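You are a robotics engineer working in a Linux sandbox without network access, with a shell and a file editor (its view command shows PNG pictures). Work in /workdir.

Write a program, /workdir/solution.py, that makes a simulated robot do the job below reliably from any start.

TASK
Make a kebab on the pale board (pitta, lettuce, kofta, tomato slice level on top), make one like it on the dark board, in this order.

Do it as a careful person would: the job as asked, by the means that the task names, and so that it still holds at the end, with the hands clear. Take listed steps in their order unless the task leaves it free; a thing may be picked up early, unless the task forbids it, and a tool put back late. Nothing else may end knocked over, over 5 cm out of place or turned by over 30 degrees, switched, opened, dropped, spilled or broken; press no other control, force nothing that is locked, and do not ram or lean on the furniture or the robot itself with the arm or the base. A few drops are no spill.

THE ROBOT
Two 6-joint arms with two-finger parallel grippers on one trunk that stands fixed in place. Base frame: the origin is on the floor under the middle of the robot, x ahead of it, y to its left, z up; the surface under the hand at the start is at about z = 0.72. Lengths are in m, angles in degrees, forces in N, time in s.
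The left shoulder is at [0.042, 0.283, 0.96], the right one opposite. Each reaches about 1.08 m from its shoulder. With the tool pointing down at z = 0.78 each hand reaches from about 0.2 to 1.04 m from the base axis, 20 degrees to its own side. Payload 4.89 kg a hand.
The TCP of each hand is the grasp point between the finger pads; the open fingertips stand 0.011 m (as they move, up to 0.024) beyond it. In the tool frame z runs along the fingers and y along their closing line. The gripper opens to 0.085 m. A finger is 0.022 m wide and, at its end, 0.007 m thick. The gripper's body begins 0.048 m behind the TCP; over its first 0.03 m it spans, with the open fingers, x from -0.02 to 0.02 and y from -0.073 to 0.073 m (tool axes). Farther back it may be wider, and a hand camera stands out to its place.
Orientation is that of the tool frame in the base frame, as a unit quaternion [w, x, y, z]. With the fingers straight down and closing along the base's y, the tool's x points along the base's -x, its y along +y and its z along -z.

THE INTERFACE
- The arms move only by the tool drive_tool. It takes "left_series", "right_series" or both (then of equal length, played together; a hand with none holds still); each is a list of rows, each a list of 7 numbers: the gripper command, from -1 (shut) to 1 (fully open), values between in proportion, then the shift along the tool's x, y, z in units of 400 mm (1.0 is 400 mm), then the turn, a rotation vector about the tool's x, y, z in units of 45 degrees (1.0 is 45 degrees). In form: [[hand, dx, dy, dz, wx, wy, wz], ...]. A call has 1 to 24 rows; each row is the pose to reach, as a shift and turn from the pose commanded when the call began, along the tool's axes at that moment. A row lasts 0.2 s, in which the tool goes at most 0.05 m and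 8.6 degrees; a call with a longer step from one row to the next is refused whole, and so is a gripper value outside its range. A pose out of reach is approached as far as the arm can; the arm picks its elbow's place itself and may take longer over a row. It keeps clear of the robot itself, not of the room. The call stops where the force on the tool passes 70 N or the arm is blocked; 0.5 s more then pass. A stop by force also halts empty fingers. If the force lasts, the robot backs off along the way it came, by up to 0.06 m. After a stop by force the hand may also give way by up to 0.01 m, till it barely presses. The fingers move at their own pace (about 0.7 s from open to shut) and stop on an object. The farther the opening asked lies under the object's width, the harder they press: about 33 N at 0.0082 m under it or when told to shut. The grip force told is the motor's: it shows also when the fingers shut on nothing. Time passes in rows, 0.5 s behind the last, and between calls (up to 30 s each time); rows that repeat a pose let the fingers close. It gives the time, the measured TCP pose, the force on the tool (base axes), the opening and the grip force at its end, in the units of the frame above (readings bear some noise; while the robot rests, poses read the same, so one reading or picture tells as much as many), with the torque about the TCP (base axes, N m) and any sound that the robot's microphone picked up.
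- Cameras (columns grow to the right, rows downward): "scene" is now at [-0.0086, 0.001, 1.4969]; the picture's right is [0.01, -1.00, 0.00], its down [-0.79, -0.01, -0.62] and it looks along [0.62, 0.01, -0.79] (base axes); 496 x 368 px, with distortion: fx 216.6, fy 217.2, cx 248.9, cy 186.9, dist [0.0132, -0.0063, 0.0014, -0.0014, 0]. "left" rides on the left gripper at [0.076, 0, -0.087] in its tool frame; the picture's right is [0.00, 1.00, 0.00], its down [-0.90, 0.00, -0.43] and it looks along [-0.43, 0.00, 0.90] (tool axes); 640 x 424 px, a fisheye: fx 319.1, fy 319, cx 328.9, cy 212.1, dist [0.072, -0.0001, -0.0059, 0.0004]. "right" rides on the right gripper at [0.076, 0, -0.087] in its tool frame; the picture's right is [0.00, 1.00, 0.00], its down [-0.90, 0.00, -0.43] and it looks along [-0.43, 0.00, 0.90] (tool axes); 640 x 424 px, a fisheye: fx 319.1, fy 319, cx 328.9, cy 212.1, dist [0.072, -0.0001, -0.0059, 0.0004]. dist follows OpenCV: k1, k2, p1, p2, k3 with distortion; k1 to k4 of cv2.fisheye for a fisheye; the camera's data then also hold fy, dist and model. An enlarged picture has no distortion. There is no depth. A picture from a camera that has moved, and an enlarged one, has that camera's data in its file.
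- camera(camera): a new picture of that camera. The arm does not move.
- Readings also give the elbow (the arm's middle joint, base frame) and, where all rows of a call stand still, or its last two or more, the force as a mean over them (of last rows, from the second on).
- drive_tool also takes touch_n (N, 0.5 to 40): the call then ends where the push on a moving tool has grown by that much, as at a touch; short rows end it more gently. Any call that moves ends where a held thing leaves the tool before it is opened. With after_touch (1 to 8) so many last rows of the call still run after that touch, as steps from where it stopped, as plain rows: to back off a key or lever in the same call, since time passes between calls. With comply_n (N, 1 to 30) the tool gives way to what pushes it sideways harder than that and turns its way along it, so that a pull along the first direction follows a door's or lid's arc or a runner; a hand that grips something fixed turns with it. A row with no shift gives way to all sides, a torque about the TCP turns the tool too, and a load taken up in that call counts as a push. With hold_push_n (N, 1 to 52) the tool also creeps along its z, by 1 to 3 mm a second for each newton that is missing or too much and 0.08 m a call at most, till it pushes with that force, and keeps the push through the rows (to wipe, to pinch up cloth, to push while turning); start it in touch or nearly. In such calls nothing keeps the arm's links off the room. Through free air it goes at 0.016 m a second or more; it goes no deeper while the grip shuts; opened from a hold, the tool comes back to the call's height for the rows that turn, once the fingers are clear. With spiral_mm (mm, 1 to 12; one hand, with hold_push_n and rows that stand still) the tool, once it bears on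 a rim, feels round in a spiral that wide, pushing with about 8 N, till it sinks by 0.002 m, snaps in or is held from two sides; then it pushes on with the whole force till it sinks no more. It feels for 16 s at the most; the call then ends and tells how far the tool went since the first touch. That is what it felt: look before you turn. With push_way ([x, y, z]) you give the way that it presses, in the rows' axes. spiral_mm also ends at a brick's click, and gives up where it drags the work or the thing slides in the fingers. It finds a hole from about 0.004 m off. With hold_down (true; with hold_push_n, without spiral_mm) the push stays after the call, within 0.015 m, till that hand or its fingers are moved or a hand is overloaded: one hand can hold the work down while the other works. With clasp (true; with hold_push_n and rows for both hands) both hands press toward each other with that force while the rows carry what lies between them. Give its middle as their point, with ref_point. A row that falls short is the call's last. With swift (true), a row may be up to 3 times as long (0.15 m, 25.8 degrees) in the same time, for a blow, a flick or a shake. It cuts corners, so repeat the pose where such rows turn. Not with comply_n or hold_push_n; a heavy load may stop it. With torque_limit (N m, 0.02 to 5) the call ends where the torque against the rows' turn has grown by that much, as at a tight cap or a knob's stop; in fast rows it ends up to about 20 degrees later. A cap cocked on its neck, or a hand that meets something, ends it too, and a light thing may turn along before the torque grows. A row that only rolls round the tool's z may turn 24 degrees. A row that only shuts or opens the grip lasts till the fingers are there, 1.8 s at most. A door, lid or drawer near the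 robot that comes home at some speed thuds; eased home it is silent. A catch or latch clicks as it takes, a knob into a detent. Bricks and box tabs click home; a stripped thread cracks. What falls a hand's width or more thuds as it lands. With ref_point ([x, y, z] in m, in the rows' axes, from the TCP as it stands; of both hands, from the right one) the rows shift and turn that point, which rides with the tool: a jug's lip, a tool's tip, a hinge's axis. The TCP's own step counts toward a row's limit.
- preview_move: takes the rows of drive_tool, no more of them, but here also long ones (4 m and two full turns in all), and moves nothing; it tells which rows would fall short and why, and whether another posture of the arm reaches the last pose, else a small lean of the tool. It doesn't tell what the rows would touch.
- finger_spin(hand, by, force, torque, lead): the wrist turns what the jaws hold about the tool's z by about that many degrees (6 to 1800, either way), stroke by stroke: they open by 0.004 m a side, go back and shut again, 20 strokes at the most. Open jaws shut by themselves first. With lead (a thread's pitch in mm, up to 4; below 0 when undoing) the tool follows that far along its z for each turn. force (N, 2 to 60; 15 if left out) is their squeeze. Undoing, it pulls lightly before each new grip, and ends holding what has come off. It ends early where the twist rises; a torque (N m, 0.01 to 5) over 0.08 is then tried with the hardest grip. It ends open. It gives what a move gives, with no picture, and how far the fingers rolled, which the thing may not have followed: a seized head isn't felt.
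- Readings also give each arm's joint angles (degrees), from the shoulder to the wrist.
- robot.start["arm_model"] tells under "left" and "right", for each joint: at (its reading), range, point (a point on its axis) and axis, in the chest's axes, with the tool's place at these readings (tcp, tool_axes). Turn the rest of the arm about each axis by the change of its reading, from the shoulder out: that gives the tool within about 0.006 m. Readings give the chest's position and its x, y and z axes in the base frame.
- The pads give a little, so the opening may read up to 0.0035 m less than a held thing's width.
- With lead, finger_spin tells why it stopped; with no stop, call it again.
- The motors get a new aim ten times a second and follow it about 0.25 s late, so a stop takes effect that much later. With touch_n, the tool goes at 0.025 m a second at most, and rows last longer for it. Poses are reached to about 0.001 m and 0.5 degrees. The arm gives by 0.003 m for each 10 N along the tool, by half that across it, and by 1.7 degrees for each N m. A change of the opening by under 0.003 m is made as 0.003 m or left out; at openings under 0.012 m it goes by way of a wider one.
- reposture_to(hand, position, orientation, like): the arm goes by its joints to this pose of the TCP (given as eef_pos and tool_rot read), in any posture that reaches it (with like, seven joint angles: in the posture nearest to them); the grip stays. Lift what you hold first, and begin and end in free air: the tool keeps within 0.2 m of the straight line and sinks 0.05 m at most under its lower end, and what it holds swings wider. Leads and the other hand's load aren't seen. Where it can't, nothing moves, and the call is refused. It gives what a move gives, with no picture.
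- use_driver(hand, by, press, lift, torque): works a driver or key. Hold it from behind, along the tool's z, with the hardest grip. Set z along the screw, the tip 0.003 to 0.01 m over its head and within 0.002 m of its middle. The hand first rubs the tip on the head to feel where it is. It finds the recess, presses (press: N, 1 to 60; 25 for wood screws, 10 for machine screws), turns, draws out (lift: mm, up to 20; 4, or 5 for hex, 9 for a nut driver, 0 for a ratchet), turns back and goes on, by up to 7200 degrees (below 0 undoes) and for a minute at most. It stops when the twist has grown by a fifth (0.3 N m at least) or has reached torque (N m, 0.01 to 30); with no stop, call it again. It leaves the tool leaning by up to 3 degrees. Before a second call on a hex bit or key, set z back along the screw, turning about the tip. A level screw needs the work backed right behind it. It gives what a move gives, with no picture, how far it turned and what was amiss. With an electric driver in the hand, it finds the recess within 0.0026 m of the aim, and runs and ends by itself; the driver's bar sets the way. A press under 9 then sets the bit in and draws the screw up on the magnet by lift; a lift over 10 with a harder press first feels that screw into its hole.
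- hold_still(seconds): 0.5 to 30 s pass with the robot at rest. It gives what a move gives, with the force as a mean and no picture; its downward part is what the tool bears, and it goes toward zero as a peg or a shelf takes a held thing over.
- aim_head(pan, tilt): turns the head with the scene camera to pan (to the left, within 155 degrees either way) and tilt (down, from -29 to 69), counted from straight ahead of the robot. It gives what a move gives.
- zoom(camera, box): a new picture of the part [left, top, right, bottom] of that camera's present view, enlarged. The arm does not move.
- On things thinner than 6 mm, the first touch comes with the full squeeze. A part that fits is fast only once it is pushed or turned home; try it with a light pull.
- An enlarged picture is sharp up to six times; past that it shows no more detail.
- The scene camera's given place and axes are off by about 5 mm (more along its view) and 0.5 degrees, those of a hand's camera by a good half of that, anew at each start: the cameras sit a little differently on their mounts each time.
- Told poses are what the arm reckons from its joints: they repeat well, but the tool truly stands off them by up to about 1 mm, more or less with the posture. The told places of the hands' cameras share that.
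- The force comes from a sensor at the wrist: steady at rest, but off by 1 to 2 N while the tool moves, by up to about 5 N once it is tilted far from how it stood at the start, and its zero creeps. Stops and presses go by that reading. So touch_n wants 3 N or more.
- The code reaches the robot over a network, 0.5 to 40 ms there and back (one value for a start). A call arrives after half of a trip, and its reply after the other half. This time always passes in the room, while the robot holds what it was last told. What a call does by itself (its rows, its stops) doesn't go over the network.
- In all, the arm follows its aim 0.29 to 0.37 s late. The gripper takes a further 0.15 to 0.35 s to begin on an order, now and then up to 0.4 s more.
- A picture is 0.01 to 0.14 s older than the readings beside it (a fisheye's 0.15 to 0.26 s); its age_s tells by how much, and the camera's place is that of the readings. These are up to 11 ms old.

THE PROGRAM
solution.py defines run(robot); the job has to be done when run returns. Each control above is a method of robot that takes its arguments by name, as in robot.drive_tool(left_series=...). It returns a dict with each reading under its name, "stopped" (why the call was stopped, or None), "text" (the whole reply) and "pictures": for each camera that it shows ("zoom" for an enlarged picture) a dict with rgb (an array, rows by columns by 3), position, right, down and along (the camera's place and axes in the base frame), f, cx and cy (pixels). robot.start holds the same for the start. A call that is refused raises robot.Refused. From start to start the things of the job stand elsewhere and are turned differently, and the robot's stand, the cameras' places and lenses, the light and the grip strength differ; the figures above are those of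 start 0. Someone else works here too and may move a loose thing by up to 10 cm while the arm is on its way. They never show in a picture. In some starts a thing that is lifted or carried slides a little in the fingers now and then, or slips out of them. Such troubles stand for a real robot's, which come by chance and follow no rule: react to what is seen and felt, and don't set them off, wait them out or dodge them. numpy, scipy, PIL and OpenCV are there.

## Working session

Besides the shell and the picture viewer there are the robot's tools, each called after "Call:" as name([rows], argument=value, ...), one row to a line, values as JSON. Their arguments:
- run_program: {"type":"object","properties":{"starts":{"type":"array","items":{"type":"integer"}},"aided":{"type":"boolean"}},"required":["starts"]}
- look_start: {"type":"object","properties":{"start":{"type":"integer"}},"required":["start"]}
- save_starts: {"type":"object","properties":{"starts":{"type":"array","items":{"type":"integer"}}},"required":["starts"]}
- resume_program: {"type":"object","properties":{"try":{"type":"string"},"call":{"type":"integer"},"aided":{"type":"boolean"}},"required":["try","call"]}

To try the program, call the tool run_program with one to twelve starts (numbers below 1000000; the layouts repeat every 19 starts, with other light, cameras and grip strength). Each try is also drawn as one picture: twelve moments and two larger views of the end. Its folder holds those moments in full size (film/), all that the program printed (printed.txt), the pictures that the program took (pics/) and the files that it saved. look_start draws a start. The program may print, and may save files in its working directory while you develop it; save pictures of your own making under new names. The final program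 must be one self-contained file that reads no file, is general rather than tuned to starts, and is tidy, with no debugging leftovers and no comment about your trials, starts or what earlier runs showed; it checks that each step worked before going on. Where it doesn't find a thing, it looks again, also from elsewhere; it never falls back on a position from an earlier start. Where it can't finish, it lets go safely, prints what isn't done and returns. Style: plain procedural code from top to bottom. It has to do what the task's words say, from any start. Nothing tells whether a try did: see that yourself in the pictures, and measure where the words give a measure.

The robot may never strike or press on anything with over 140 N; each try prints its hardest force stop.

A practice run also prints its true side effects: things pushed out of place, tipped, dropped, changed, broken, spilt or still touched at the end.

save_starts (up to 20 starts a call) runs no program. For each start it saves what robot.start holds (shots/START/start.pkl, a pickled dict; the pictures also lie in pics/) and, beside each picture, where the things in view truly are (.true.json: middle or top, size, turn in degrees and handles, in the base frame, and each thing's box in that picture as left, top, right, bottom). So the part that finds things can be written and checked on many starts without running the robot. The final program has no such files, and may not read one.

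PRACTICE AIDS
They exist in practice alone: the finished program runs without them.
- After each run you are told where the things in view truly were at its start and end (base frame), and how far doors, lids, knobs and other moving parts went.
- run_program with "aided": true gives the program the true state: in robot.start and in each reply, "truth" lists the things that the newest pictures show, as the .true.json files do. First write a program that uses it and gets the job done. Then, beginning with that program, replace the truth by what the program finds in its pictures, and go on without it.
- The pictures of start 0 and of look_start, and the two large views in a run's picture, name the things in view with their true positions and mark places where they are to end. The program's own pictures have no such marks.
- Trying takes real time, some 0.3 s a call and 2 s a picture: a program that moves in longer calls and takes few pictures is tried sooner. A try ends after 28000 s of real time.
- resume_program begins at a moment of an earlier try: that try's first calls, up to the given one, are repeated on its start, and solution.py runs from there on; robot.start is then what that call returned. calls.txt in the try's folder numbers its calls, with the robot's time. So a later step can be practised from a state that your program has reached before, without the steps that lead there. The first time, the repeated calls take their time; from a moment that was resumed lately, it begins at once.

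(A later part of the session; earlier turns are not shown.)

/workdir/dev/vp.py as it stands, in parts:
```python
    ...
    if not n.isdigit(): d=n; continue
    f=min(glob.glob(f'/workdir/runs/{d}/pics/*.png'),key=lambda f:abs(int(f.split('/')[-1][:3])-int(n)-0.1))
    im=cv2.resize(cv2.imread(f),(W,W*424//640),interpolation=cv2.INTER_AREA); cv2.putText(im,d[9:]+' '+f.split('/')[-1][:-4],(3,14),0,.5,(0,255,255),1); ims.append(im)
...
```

View /tmp/a.png

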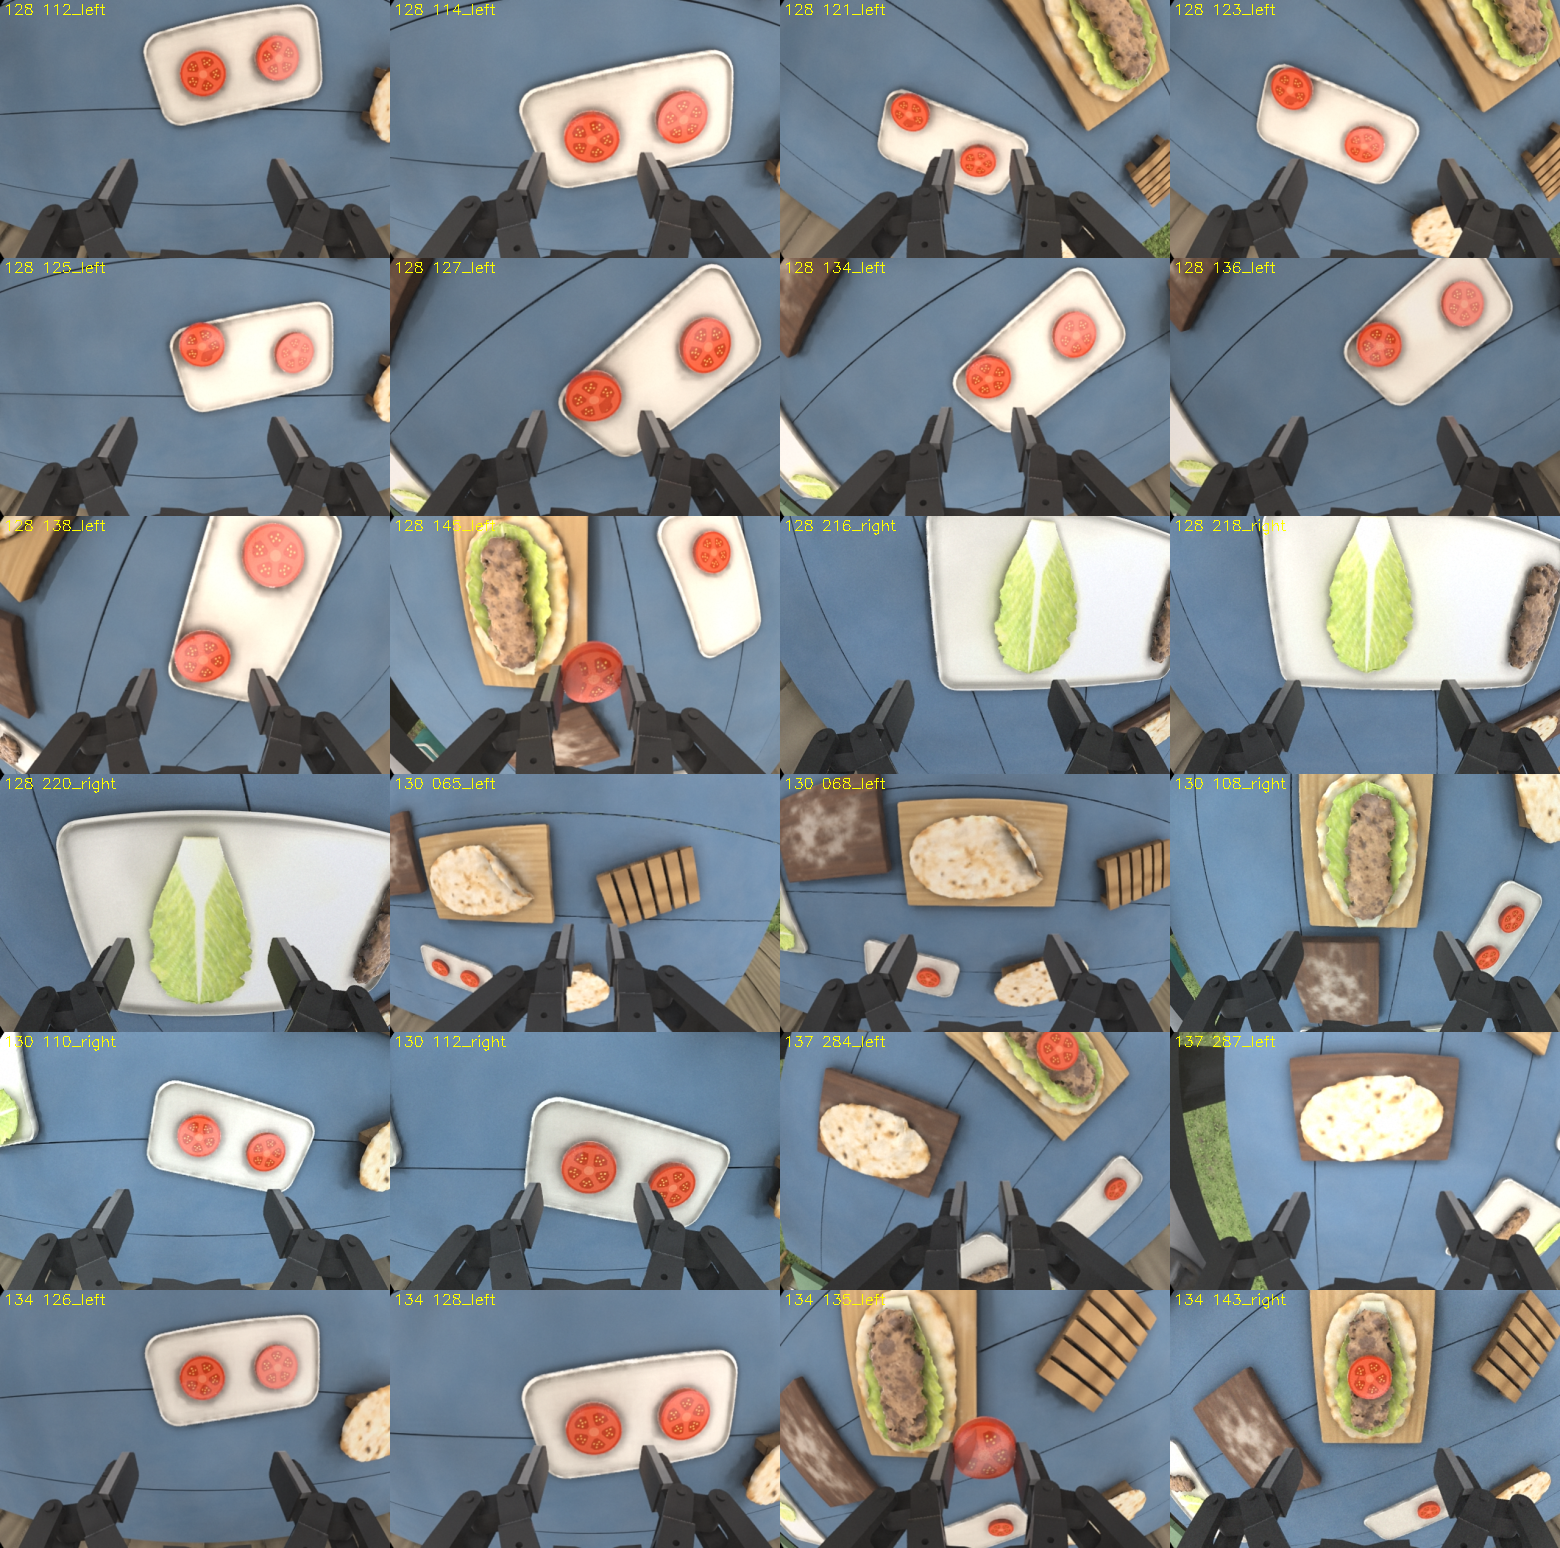

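Call:
run_program(starts=[138,139,140,141,142,143,144,145,146,147,148,149], aided=false)

```text
start 138: the program ran to its end; ended at 367 s after 217 calls; force stops 0; side effects: none; picture: runs/104_start138/film.png
truly, at the start (base frame, m): warm pitta middle [0.676, 0.364, 0.751]; warm pitta middle [0.861, 0.327, 0.751]; cos lettuce leaf middle [0.702, -0.382, 0.732], turned -89.0 degrees; cos lettuce leaf middle [0.801, -0.381, 0.732], turned -89.0 degrees; lamb kofta middle [0.549, -0.386, 0.734]; lamb kofta middle [0.62, -0.388, 0.733]; tomato slice middle [0.913, 0.127, 0.729]; tomato slice middle [0.872, 0.062, 0.729]; pale board middle [0.635, 0.163, 0.729], turned 2.0 degrees; dark board middle [0.605, -0.088, 0.729], turned -40.0 degrees; slatted trivet middle [0.676, 0.364, 0.734], turned -97.0 degrees; slatted trivet middle [0.861, 0.327, 0.734], turned -66.0 degrees; white fillings tray middle [0.679, -0.384, 0.726], turned -89.0 degrees; white tomato dish middle [0.893, 0.094, 0.724], turned -122.0 degrees
truly, at the end (base frame, m): warm pitta middle [0.632, 0.166, 0.741]; warm pitta middle [0.6, -0.09, 0.741]; cos lettuce leaf middle [0.624, 0.166, 0.75], turned -180.0 degrees; cos lettuce leaf middle [0.603, -0.096, 0.749], turned 136.0 degrees; lamb kofta middle [0.601, -0.097, 0.755]; lamb kofta middle [0.627, 0.165, 0.755]; tomato slice middle [0.598, -0.094, 0.769]; tomato slice middle [0.619, 0.165, 0.769]; pale board middle [0.635, 0.163, 0.729], turned 2.0 degrees; dark board middle [0.605, -0.088, 0.729], turned -40.0 degrees; slatted trivet middle [0.676, 0.364, 0.734], turned -97.0 degrees; white fillings tray middle [0.679, -0.384, 0.726], turned -89.0 degrees
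Both kebabs are made.

start 139: the program ran to its end; ended at 322 s after 212 calls; force stops 0; side effects: none; picture: runs/104_start139/film.png
truly, at the start (base frame, m): warm pitta middle [0.507, 0.411, 0.751]; warm pitta middle [0.786, 0.324, 0.751]; cos lettuce leaf middle [0.648, -0.342, 0.732], turned -102.0 degrees; cos lettuce leaf middle [0.745, -0.363, 0.732], turned -102.0 degrees; lamb kofta middle [0.498, -0.312, 0.734]; lamb kofta middle [0.567, -0.33, 0.733]; tomato slice middle [0.776, 0.097, 0.729]; tomato slice middle [0.768, 0.022, 0.729]; pale board middle [0.548, 0.179, 0.729], turned -107.0 degrees; dark board middle [0.589, -0.074, 0.729], turned -97.0 degrees; white fillings tray middle [0.625, -0.339, 0.726], turned -102.0 degrees; slatted trivet middle [0.507, 0.41, 0.734], turned -91.0 degrees; slatted trivet middle [0.786, 0.324, 0.734], turned -66.0 degrees; white tomato dish middle [0.772, 0.059, 0.724], turned -96.0 degrees
truly, at the end (base frame, m): warm pitta middle [0.548, 0.186, 0.741]; warm pitta middle [0.588, -0.077, 0.741]; cos lettuce leaf middle [0.544, 0.184, 0.75], turned -108.0 degrees; cos lettuce leaf middle [0.589, -0.071, 0.749], turned -98.0 degrees; lamb kofta middle [0.541, 0.183, 0.756]; lamb kofta middle [0.589, -0.074, 0.756]; tomato slice middle [0.588, -0.076, 0.769]; tomato slice middle [0.541, 0.182, 0.77]; pale board middle [0.548, 0.179, 0.729], turned -107.0 degrees; dark board middle [0.589, -0.074, 0.729], turned -97.0 degrees; slatted trivet middle [0.507, 0.41, 0.734], turned -91.0 degrees; white fillings tray middle [0.626, -0.339, 0.726], turned -102.0 degrees
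Both kebabs are made.

start 140: the program ran to its end; ended at 272 s after 217 calls; force stops 0; side effects: none; picture: runs/104_start140/film.png
truly, at the start (base frame, m): warm pitta middle [0.573, 0.475, 0.751]; warm pitta middle [0.762, 0.42, 0.751]; cos lettuce leaf middle [0.714, -0.296, 0.732], turned -92.0 degrees; cos lettuce leaf middle [0.813, -0.299, 0.732], turned -92.0 degrees; lamb kofta middle [0.56, -0.294, 0.734]; lamb kofta middle [0.632, -0.299, 0.733]; tomato slice middle [0.779, 0.096, 0.729]; tomato slice middle [0.792, 0.021, 0.729]; pale board middle [0.475, 0.214, 0.729], turned -125.0 degrees; dark board middle [0.517, -0.028, 0.729], turned 169.0 degrees; white fillings tray middle [0.691, -0.297, 0.726], turned -92.0 degrees; white tomato dish middle [0.786, 0.059, 0.724], turned -80.0 degrees; slatted trivet middle [0.762, 0.421, 0.734], turned -61.0 degrees; slatted trivet middle [0.573, 0.474, 0.734], turned -90.0 degrees
truly, at the end (base frame, m): warm pitta middle [0.467, 0.221, 0.741]; warm pitta middle [0.762, 0.42, 0.751]; cos lettuce leaf middle [0.462, 0.211, 0.751], turned -121.0 degrees; cos lettuce leaf middle [0.813, -0.299, 0.732], turned -92.0 degrees; lamb kofta middle [0.578, 0.195, 0.73]; lamb kofta middle [0.632, -0.299, 0.733]; tomato slice middle [0.779, 0.096, 0.729]; tomato slice middle [0.792, 0.021, 0.729]; pale board middle [0.466, 0.218, 0.729], turned -122.0 degrees; dark board middle [0.517, -0.028, 0.729], turned 169.0 degrees; slatted trivet middle [0.573, 0.474, 0.734], turned -90.0 degrees; slatted trivet middle [0.762, 0.421, 0.734], turned -61.0 degrees
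Not done: the kebab on the pale board lacks its kofta and all that comes after it.

start 141: the program ran to its end; ended at 516 s after 293 calls; force stops 0; side effects: none; picture: runs/104_start141/film.png
truly, at the start (base frame, m): warm pitta middle [0.474, 0.328, 0.751]; warm pitta middle [0.748, 0.235, 0.751]; cos lettuce leaf middle [0.556, -0.409, 0.732], turned -85.0 degrees; cos lettuce leaf middle [0.654, -0.4, 0.732], turned -85.0 degrees; lamb kofta middle [0.403, -0.424, 0.734]; lamb kofta middle [0.475, -0.421, 0.733]; tomato slice middle [0.767, 0.066, 0.729]; tomato slice middle [0.732, -0.001, 0.729]; pale board middle [0.568, 0.085, 0.729], turned -95.0 degrees; dark board middle [0.452, -0.161, 0.729], turned 98.0 degrees; slatted trivet middle [0.748, 0.236, 0.734], turned -73.0 degrees; white fillings tray middle [0.533, -0.412, 0.726], turned -85.0 degrees; slatted trivet middle [0.473, 0.327, 0.734], turned -114.0 degrees; white tomato dish middle [0.749, 0.033, 0.724], turned -117.0 degrees
truly, at the end (base frame, m): warm pitta middle [0.517, 0.087, 0.739]; warm pitta middle [0.748, 0.235, 0.751]; cos lettuce leaf middle [0.556, -0.409, 0.732], turned -85.0 degrees; cos lettuce leaf middle [0.654, -0.4, 0.732], turned -85.0 degrees; lamb kofta middle [0.403, -0.424, 0.734]; lamb kofta middle [0.475, -0.421, 0.733]; tomato slice middle [0.767, 0.066, 0.729]; tomato slice middle [0.732, -0.001, 0.729]; pale board middle [0.569, 0.085, 0.729], turned -95.0 degrees; dark board middle [0.452, -0.161, 0.729], turned 98.0 degrees; white fillings tray middle [0.533, -0.412, 0.726], turned -85.0 degrees; slatted trivet middle [0.473, 0.326, 0.734], turned -114.0 degrees
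Not done: the kebab on the pale board lacks its pitta and all that comes after it.

start 142: the program ran to its end; ended at 322 s after 224 calls; force stops 0; side effects: none; picture: runs/104_start142/film.png
truly, at the start (base frame, m): warm pitta middle [0.446, 0.241, 0.751]; warm pitta middle [0.7, 0.195, 0.751]; cos lettuce leaf middle [0.558, -0.493, 0.732], turned -73.0 degrees; cos lettuce leaf middle [0.653, -0.464, 0.732], turned -73.0 degrees; lamb kofta middle [0.412, -0.541, 0.734]; lamb kofta middle [0.481, -0.522, 0.733]; tomato slice middle [0.75, -0.041, 0.729]; tomato slice middle [0.744, -0.116, 0.729]; pale board middle [0.387, -0.019, 0.729], turned 98.0 degrees; dark board middle [0.566, -0.202, 0.729], turned -86.0 degrees; white fillings tray middle [0.537, -0.501, 0.726], turned -73.0 degrees; white tomato dish middle [0.747, -0.078, 0.724], turned -94.0 degrees; slatted trivet middle [0.7, 0.196, 0.734], turned -74.0 degrees; slatted trivet middle [0.446, 0.24, 0.734], turned -85.0 degrees
truly, at the end (base frame, m): warm pitta middle [0.567, -0.197, 0.741]; warm pitta middle [0.379, -0.007, 0.741]; cos lettuce leaf middle [0.567, -0.203, 0.75], turned -84.0 degrees; cos lettuce leaf middle [0.38, -0.011, 0.749], turned -83.0 degrees; lamb kofta middle [0.378, -0.015, 0.756]; lamb kofta middle [0.569, -0.207, 0.756]; tomato slice middle [0.568, -0.203, 0.769]; tomato slice middle [0.379, -0.013, 0.769]; pale board middle [0.387, -0.018, 0.729], turned 98.0 degrees; dark board middle [0.566, -0.202, 0.729], turned -86.0 degrees; white fillings tray middle [0.537, -0.501, 0.726], turned -73.0 degrees; slatted trivet middle [0.446, 0.24, 0.734], turned -85.0 degrees
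Both kebabs are made.

start 143: the program ran to its end; ended at 340 s after 211 calls; force stops 0; side effects: none; picture: runs/104_start143/film.png
truly, at the start (base frame, m): warm pitta middle [0.615, 0.415, 0.751]; warm pitta middle [0.794, 0.447, 0.751]; cos lettuce leaf middle [0.768, -0.316, 0.732], turned -87.0 degrees; cos lettuce leaf middle [0.867, -0.311, 0.732], turned -87.0 degrees; lamb kofta middle [0.615, -0.327, 0.734]; lamb kofta middle [0.686, -0.326, 0.733]; tomato slice middle [0.837, -0.002, 0.729]; tomato slice middle [0.873, -0.069, 0.729]; pale board middle [0.596, 0.194, 0.729], turned 122.0 degrees; dark board middle [0.592, -0.071, 0.729], turned 163.0 degrees; white fillings tray middle [0.745, -0.319, 0.726], turned -87.0 degrees; slatted trivet middle [0.614, 0.415, 0.734], turned -116.0 degrees
truly, at the end (base frame, m): warm pitta middle [0.596, 0.189, 0.741]; warm pitta middle [0.589, -0.074, 0.741]; cos lettuce leaf middle [0.596, 0.196, 0.75], turned -50.0 degrees; cos lettuce leaf middle [0.593, -0.076, 0.749], turned -20.0 degrees; lamb kofta middle [0.594, -0.078, 0.756]; lamb kofta middle [0.599, 0.191, 0.756]; tomato slice middle [0.595, 0.194, 0.769]; tomato slice middle [0.592, -0.077, 0.769]; pale board middle [0.596, 0.194, 0.729], turned 122.0 degrees; dark board middle [0.592, -0.071, 0.729], turned 163.0 degrees; slatted trivet middle [0.614, 0.415, 0.734], turned -116.0 degrees
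Both kebabs are made.

start 144: the program ran to its end; ended at 333 s after 214 calls; force stops 0; side effects: none; picture: runs/104_start144/film.png
truly, at the start (base frame, m): warm pitta middle [0.551, 0.322, 0.751]; warm pitta middle [0.789, 0.342, 0.751]; cos lettuce leaf middle [0.555, -0.316, 0.732], turned -93.0 degrees; cos lettuce leaf middle [0.653, -0.322, 0.732], turned -93.0 degrees; lamb kofta middle [0.401, -0.311, 0.734]; lamb kofta middle [0.473, -0.318, 0.733]; tomato slice middle [0.721, 0.11, 0.729]; tomato slice middle [0.696, 0.038, 0.729]; pale board middle [0.322, 0.132, 0.729], turned -6.0 degrees; dark board middle [0.387, -0.064, 0.729], turned 6.0 degrees; slatted trivet middle [0.551, 0.322, 0.734], turned -91.0 degrees; white fillings tray middle [0.532, -0.317, 0.726], turned -93.0 degrees; white tomato dish middle [0.708, 0.074, 0.724], turned -109.0 degrees; slatted trivet middle [0.789, 0.343, 0.734], turned -71.0 degrees
truly, at the end (base frame, m): warm pitta middle [0.328, 0.133, 0.743]; warm pitta middle [0.381, -0.064, 0.741]; cos lettuce leaf middle [0.316, 0.13, 0.75], turned 166.0 degrees; cos lettuce leaf middle [0.375, -0.067, 0.749], turned -180.0 degrees; lamb kofta middle [0.316, 0.128, 0.756]; lamb kofta middle [0.374, -0.067, 0.755]; tomato slice middle [0.375, -0.069, 0.769]; tomato slice middle [0.312, 0.13, 0.77]; pale board middle [0.322, 0.132, 0.729], turned -6.0 degrees; dark board middle [0.387, -0.064, 0.729], turned 6.0 degrees; slatted trivet middle [0.551, 0.322, 0.734], turned -91.0 degrees; white fillings tray middle [0.532, -0.317, 0.726], turned -93.0 degrees
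Both kebabs are made.

start 145: the program ran to its end; ended at 339 s after 214 calls; force stops 0; side effects: none; picture: runs/104_start145/film.png
truly, at the start (base frame, m): warm pitta middle [0.572, 0.267, 0.751]; warm pitta middle [0.826, 0.259, 0.751]; cos lettuce leaf middle [0.708, -0.441, 0.732], turned -110.0 degrees; cos lettuce leaf middle [0.801, -0.475, 0.732], turned -110.0 degrees; lamb kofta middle [0.563, -0.39, 0.734]; lamb kofta middle [0.629, -0.418, 0.733]; tomato slice middle [0.846, -0.039, 0.729]; tomato slice middle [0.831, -0.113, 0.729]; pale board middle [0.572, 0.072, 0.729], turned -174.0 degrees; dark board middle [0.558, -0.138, 0.729], turned -83.0 degrees; white fillings tray middle [0.686, -0.434, 0.726], turned -110.0 degrees; slatted trivet middle [0.571, 0.266, 0.734], turned -110.0 degrees; slatted trivet middle [0.826, 0.26, 0.734], turned -58.0 degrees; white tomato dish middle [0.839, -0.076, 0.724], turned -102.0 degrees
truly, at the end (base frame, m): warm pitta middle [0.575, 0.066, 0.742]; warm pitta middle [0.555, -0.143, 0.741]; cos lettuce leaf middle [0.566, 0.063, 0.75], turned -175.0 degrees; cos lettuce leaf middle [0.557, -0.136, 0.75], turned -86.0 degrees; lamb kofta middle [0.568, 0.065, 0.756]; lamb kofta middle [0.556, -0.14, 0.756]; tomato slice middle [0.571, 0.067, 0.769]; tomato slice middle [0.555, -0.145, 0.77]; pale board middle [0.572, 0.072, 0.729], turned -174.0 degrees; dark board middle [0.558, -0.138, 0.729], turned -83.0 degrees; white fillings tray middle [0.686, -0.434, 0.726], turned -110.0 degrees; slatted trivet middle [0.571, 0.266, 0.734], turned -110.0 degrees
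Both kebabs are made.

start 146: the program ran to its end; ended at 331 s after 212 calls; force stops 0; side effects: none; picture: runs/104_start146/film.png
truly, at the start (base frame, m): warm pitta middle [0.46, 0.426, 0.751]; warm pitta middle [0.752, 0.332, 0.751]; cos lettuce leaf middle [0.565, -0.298, 0.732], turned -89.0 degrees; cos lettuce leaf middle [0.663, -0.296, 0.732], turned -89.0 degrees; lamb kofta middle [0.411, -0.303, 0.734]; lamb kofta middle [0.482, -0.304, 0.733]; tomato slice middle [0.739, 0.0, 0.729]; tomato slice middle [0.766, -0.071, 0.729]; pale board middle [0.535, 0.196, 0.729], turned -134.0 degrees; dark board middle [0.568, -0.061, 0.729], turned -92.0 degrees; slatted trivet middle [0.459, 0.425, 0.734], turned -60.0 degrees; slatted trivet middle [0.752, 0.332, 0.734], turned -121.0 degrees; white fillings tray middle [0.541, -0.3, 0.726], turned -89.0 degrees
truly, at the end (base frame, m): warm pitta middle [0.531, 0.192, 0.741]; warm pitta middle [0.566, -0.046, 0.741]; cos lettuce leaf middle [0.533, 0.195, 0.749], turned -129.0 degrees; cos lettuce leaf middle [0.566, -0.049, 0.75], turned -98.0 degrees; lamb kofta middle [0.531, 0.195, 0.756]; lamb kofta middle [0.566, -0.051, 0.756]; tomato slice middle [0.567, -0.051, 0.77]; tomato slice middle [0.53, 0.194, 0.769]; pale board middle [0.535, 0.196, 0.729], turned -134.0 degrees; dark board middle [0.568, -0.061, 0.729], turned -92.0 degrees; slatted trivet middle [0.459, 0.425, 0.734], turned -60.0 degrees; white fillings tray middle [0.541, -0.3, 0.726], turned -89.0 degrees
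Both kebabs are made.

start 147: the program ran to its end; ended at 628 s after 374 calls; force stops 0; side effects: none; picture: runs/104_start147/film.png
truly, at the start (base frame, m): warm pitta middle [0.64, 0.43, 0.751]; warm pitta middle [0.827, 0.376, 0.751]; cos lettuce leaf middle [0.717, -0.347, 0.732], turned -105.0 degrees; cos lettuce leaf middle [0.812, -0.373, 0.732], turned -105.0 degrees; lamb kofta middle [0.568, -0.311, 0.734]; lamb kofta middle [0.636, -0.332, 0.733]; tomato slice middle [0.792, 0.169, 0.729]; tomato slice middle [0.811, 0.096, 0.729]; pale board middle [0.584, 0.162, 0.729], turned 75.0 degrees; dark board middle [0.525, -0.071, 0.729], turned 11.0 degrees; white fillings tray middle [0.694, -0.343, 0.726], turned -105.0 degrees; slatted trivet middle [0.64, 0.429, 0.734], turned -92.0 degrees; white tomato dish middle [0.801, 0.133, 0.724], turned -76.0 degrees; slatted trivet middle [0.827, 0.377, 0.734], turned -93.0 degrees
truly, at the end (base frame, m): warm pitta middle [0.638, 0.188, 0.742]; warm pitta middle [0.572, 0.123, 0.743]; cos lettuce leaf middle [0.717, -0.347, 0.732], turned -105.0 degrees; cos lettuce leaf middle [0.812, -0.373, 0.732], turned -105.0 degrees; lamb kofta middle [0.568, -0.311, 0.734]; lamb kofta middle [0.636, -0.332, 0.733]; tomato slice middle [0.792, 0.169, 0.729]; tomato slice middle [0.811, 0.096, 0.729]; pale board middle [0.584, 0.162, 0.729], turned 75.0 degrees; dark board middle [0.525, -0.071, 0.729], turned 11.0 degrees; slatted trivet middle [0.64, 0.429, 0.734], turned -92.0 degrees; white fillings tray middle [0.694, -0.343, 0.726], turned -105.0 degrees
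Not done: the kebab on the pale board lacks its pitta and all that comes after it.

start 148: the program ran to its end; ended at 325 s after 212 calls; force stops 0; side effects: none; picture: runs/104_start148/film.png
truly, at the start (base frame, m): warm pitta middle [0.62, 0.332, 0.751]; warm pitta middle [0.793, 0.301, 0.751]; cos lettuce leaf middle [0.666, -0.4, 0.732], turned -87.0 degrees; cos lettuce leaf middle [0.764, -0.395, 0.732], turned -87.0 degrees; lamb kofta middle [0.513, -0.412, 0.734]; lamb kofta middle [0.584, -0.411, 0.733]; tomato slice middle [0.831, -0.101, 0.729]; tomato slice middle [0.864, -0.169, 0.729]; pale board middle [0.56, 0.09, 0.729], turned 16.0 degrees; dark board middle [0.625, -0.13, 0.729], turned -92.0 degrees; white fillings tray middle [0.643, -0.403, 0.726], turned -87.0 degrees; slatted trivet middle [0.62, 0.331, 0.734], turned -80.0 degrees; slatted trivet middle [0.794, 0.302, 0.734], turned -105.0 degrees; white tomato dish middle [0.848, -0.135, 0.724], turned -64.0 degrees
truly, at the end (base frame, m): warm pitta middle [0.56, 0.087, 0.743]; warm pitta middle [0.622, -0.121, 0.741]; cos lettuce leaf middle [0.619, -0.128, 0.75], turned -95.0 degrees; cos lettuce leaf middle [0.546, 0.083, 0.75], turned 10.0 degrees; lamb kofta middle [0.548, 0.084, 0.756]; lamb kofta middle [0.62, -0.133, 0.756]; tomato slice middle [0.548, 0.085, 0.77]; tomato slice middle [0.621, -0.131, 0.769]; pale board middle [0.56, 0.09, 0.729], turned 16.0 degrees; dark board middle [0.625, -0.13, 0.729], turned -92.0 degrees; white fillings tray middle [0.643, -0.403, 0.726], turned -87.0 degrees; slatted trivet middle [0.62, 0.331, 0.734], turned -80.0 degrees
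Both kebabs are made.

start 149: the program ran to its end; ended at 351 s after 216 calls; force stops 0; side effects: none; picture: runs/104_start149/film.png
truly, at the start (base frame, m): warm pitta middle [0.59, 0.415, 0.751]; warm pitta middle [0.798, 0.289, 0.751]; cos lettuce leaf middle [0.652, -0.303, 0.732], turned -86.0 degrees; cos lettuce leaf middle [0.75, -0.296, 0.732], turned -86.0 degrees; lamb kofta middle [0.499, -0.317, 0.734]; lamb kofta middle [0.571, -0.315, 0.733]; tomato slice middle [0.813, 0.083, 0.729]; tomato slice middle [0.794, 0.01, 0.729]; pale board middle [0.587, 0.173, 0.729], turned 92.0 degrees; dark board middle [0.55, -0.064, 0.729], turned -86.0 degrees; white fillings tray middle [0.629, -0.306, 0.726], turned -86.0 degrees; slatted trivet middle [0.59, 0.414, 0.734], turned -67.0 degrees; slatted trivet middle [0.798, 0.29, 0.734], turned -70.0 degrees
truly, at the end (base frame, m): warm pitta middle [0.585, 0.17, 0.741]; warm pitta middle [0.549, -0.066, 0.741]; cos lettuce leaf middle [0.585, 0.171, 0.75], turned -88.0 degrees; cos lettuce leaf middle [0.548, -0.069, 0.75], turned -86.0 degrees; lamb kofta middle [0.584, 0.169, 0.756]; lamb kofta middle [0.547, -0.073, 0.756]; tomato slice middle [0.584, 0.169, 0.769]; tomato slice middle [0.55, -0.068, 0.769]; pale board middle [0.587, 0.173, 0.729], turned 92.0 degrees; dark board middle [0.55, -0.064, 0.729], turned -86.0 degrees; slatted trivet middle [0.59, 0.414, 0.734], turned -67.0 degrees; white fillings tray middle [0.629, -0.306, 0.726], turned -86.0 degrees
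Both kebabs are made.
```

```bash
cd /workdir/runs; for s in 140 141 147; do echo $s; ls 104_start$s/pics | grep png | tr '\n' ' ' | sed 's/.png//g'; echo; done; cd ../dev; cat > allp.py <<'E'
import cv2,sys,glob,numpy as np
# allp.py cols RUN first last
cols=int(sys.argv[1]); W=1560//cols; d=sys.argv[2]; a,b=int(sys.argv[3]),int(sys.argv[4]); ims=[]
for f in sorted(glob.glob(f'/workdir/runs/{d}/pics/*.png')):
    n=int(f.split('/')[-1][:3])
    if a<=n<=b:
        im=cv2.resize(cv2.imread(f),(W,W*424//640),interpolation=cv2.INTER_AREA); cv2.putText(im,d[9:]+' '+f.split('/')[-1][:-4],(3,14),0,.5,(0,255,255),1); ims.append(im)
while len(ims)%cols: ims.append(ims[0]*0)
cv2.imwrite(sys.argv[5] if len(sys.argv)>5 else '/tmp/a.png',np.vstack([np.hstack(ims[i:i+cols]) for i in range(0,len(ims),cols)]))
E
python allp.py 5 104_start140 5 400 /tmp/a.png; python allp.py 5 104_start141 5 400 /tmp/b.png; python allp.py 6 104_start147 5 500 /tmp/c.png
```

```text
140
000_left 000_right 000_scene 004_scene 005_zoom 007_left 009_left 027_left 065_left 068_left 072_right 074_right 081_right 084_right 086_right 093_right 096_right 098_right 100_right 107_right 114_right 117_right 119_right 126_right 129_right 132_right 134_right 141_right 143_right 150_right 152_right 154_right 161_right 163_right 165_right 172_right 174_right 176_right 183_right 185_right 187_right 194_right 196_right 198_right 204_right 207_right 209_right 215_right 217_right 219_right 226_right 228_right 230_right 237_right 239_right 241_right 247_right 250_right 
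141
000_left 000_right 000_scene 004_scene 005_zoom 007_left 009_left 028_left 030_left 032_left 067_left 071_left 074_left 077_left 093_left 109_left 111_left 113_left 137_left 140_left 144_left 154_left 156_left 158_left 182_left 185_left 188_left 202_left 215_left 227_left 230_left 233_left 246_left 260_left 262_left 264_left 286_left 289_left 292_left 295_left 308_left 318_left 320_left 333_left 
147
000_left 000_right 000_scene 004_scene 005_zoom 007_left 009_left 028_left 064_left 068_left 072_left 074_left 076_left 079_left 095_left 109_left 119_left 122_left 124_left 134_left 158_left 161_left 164_left 187_left 191_left 194_left 217_left 220_left 223_left 246_left 252_left 254_left 257_scene 258_zoom 260_left 262_left 264_left 266_left 269_right 271_right 274_right 276_right 279_left 281_left 295_left 297_left 300_left 314_left 336_left 339_left 342_left 349_left 362_left 375_left 398_left 401_left 404_left 417_left 419_left 
```

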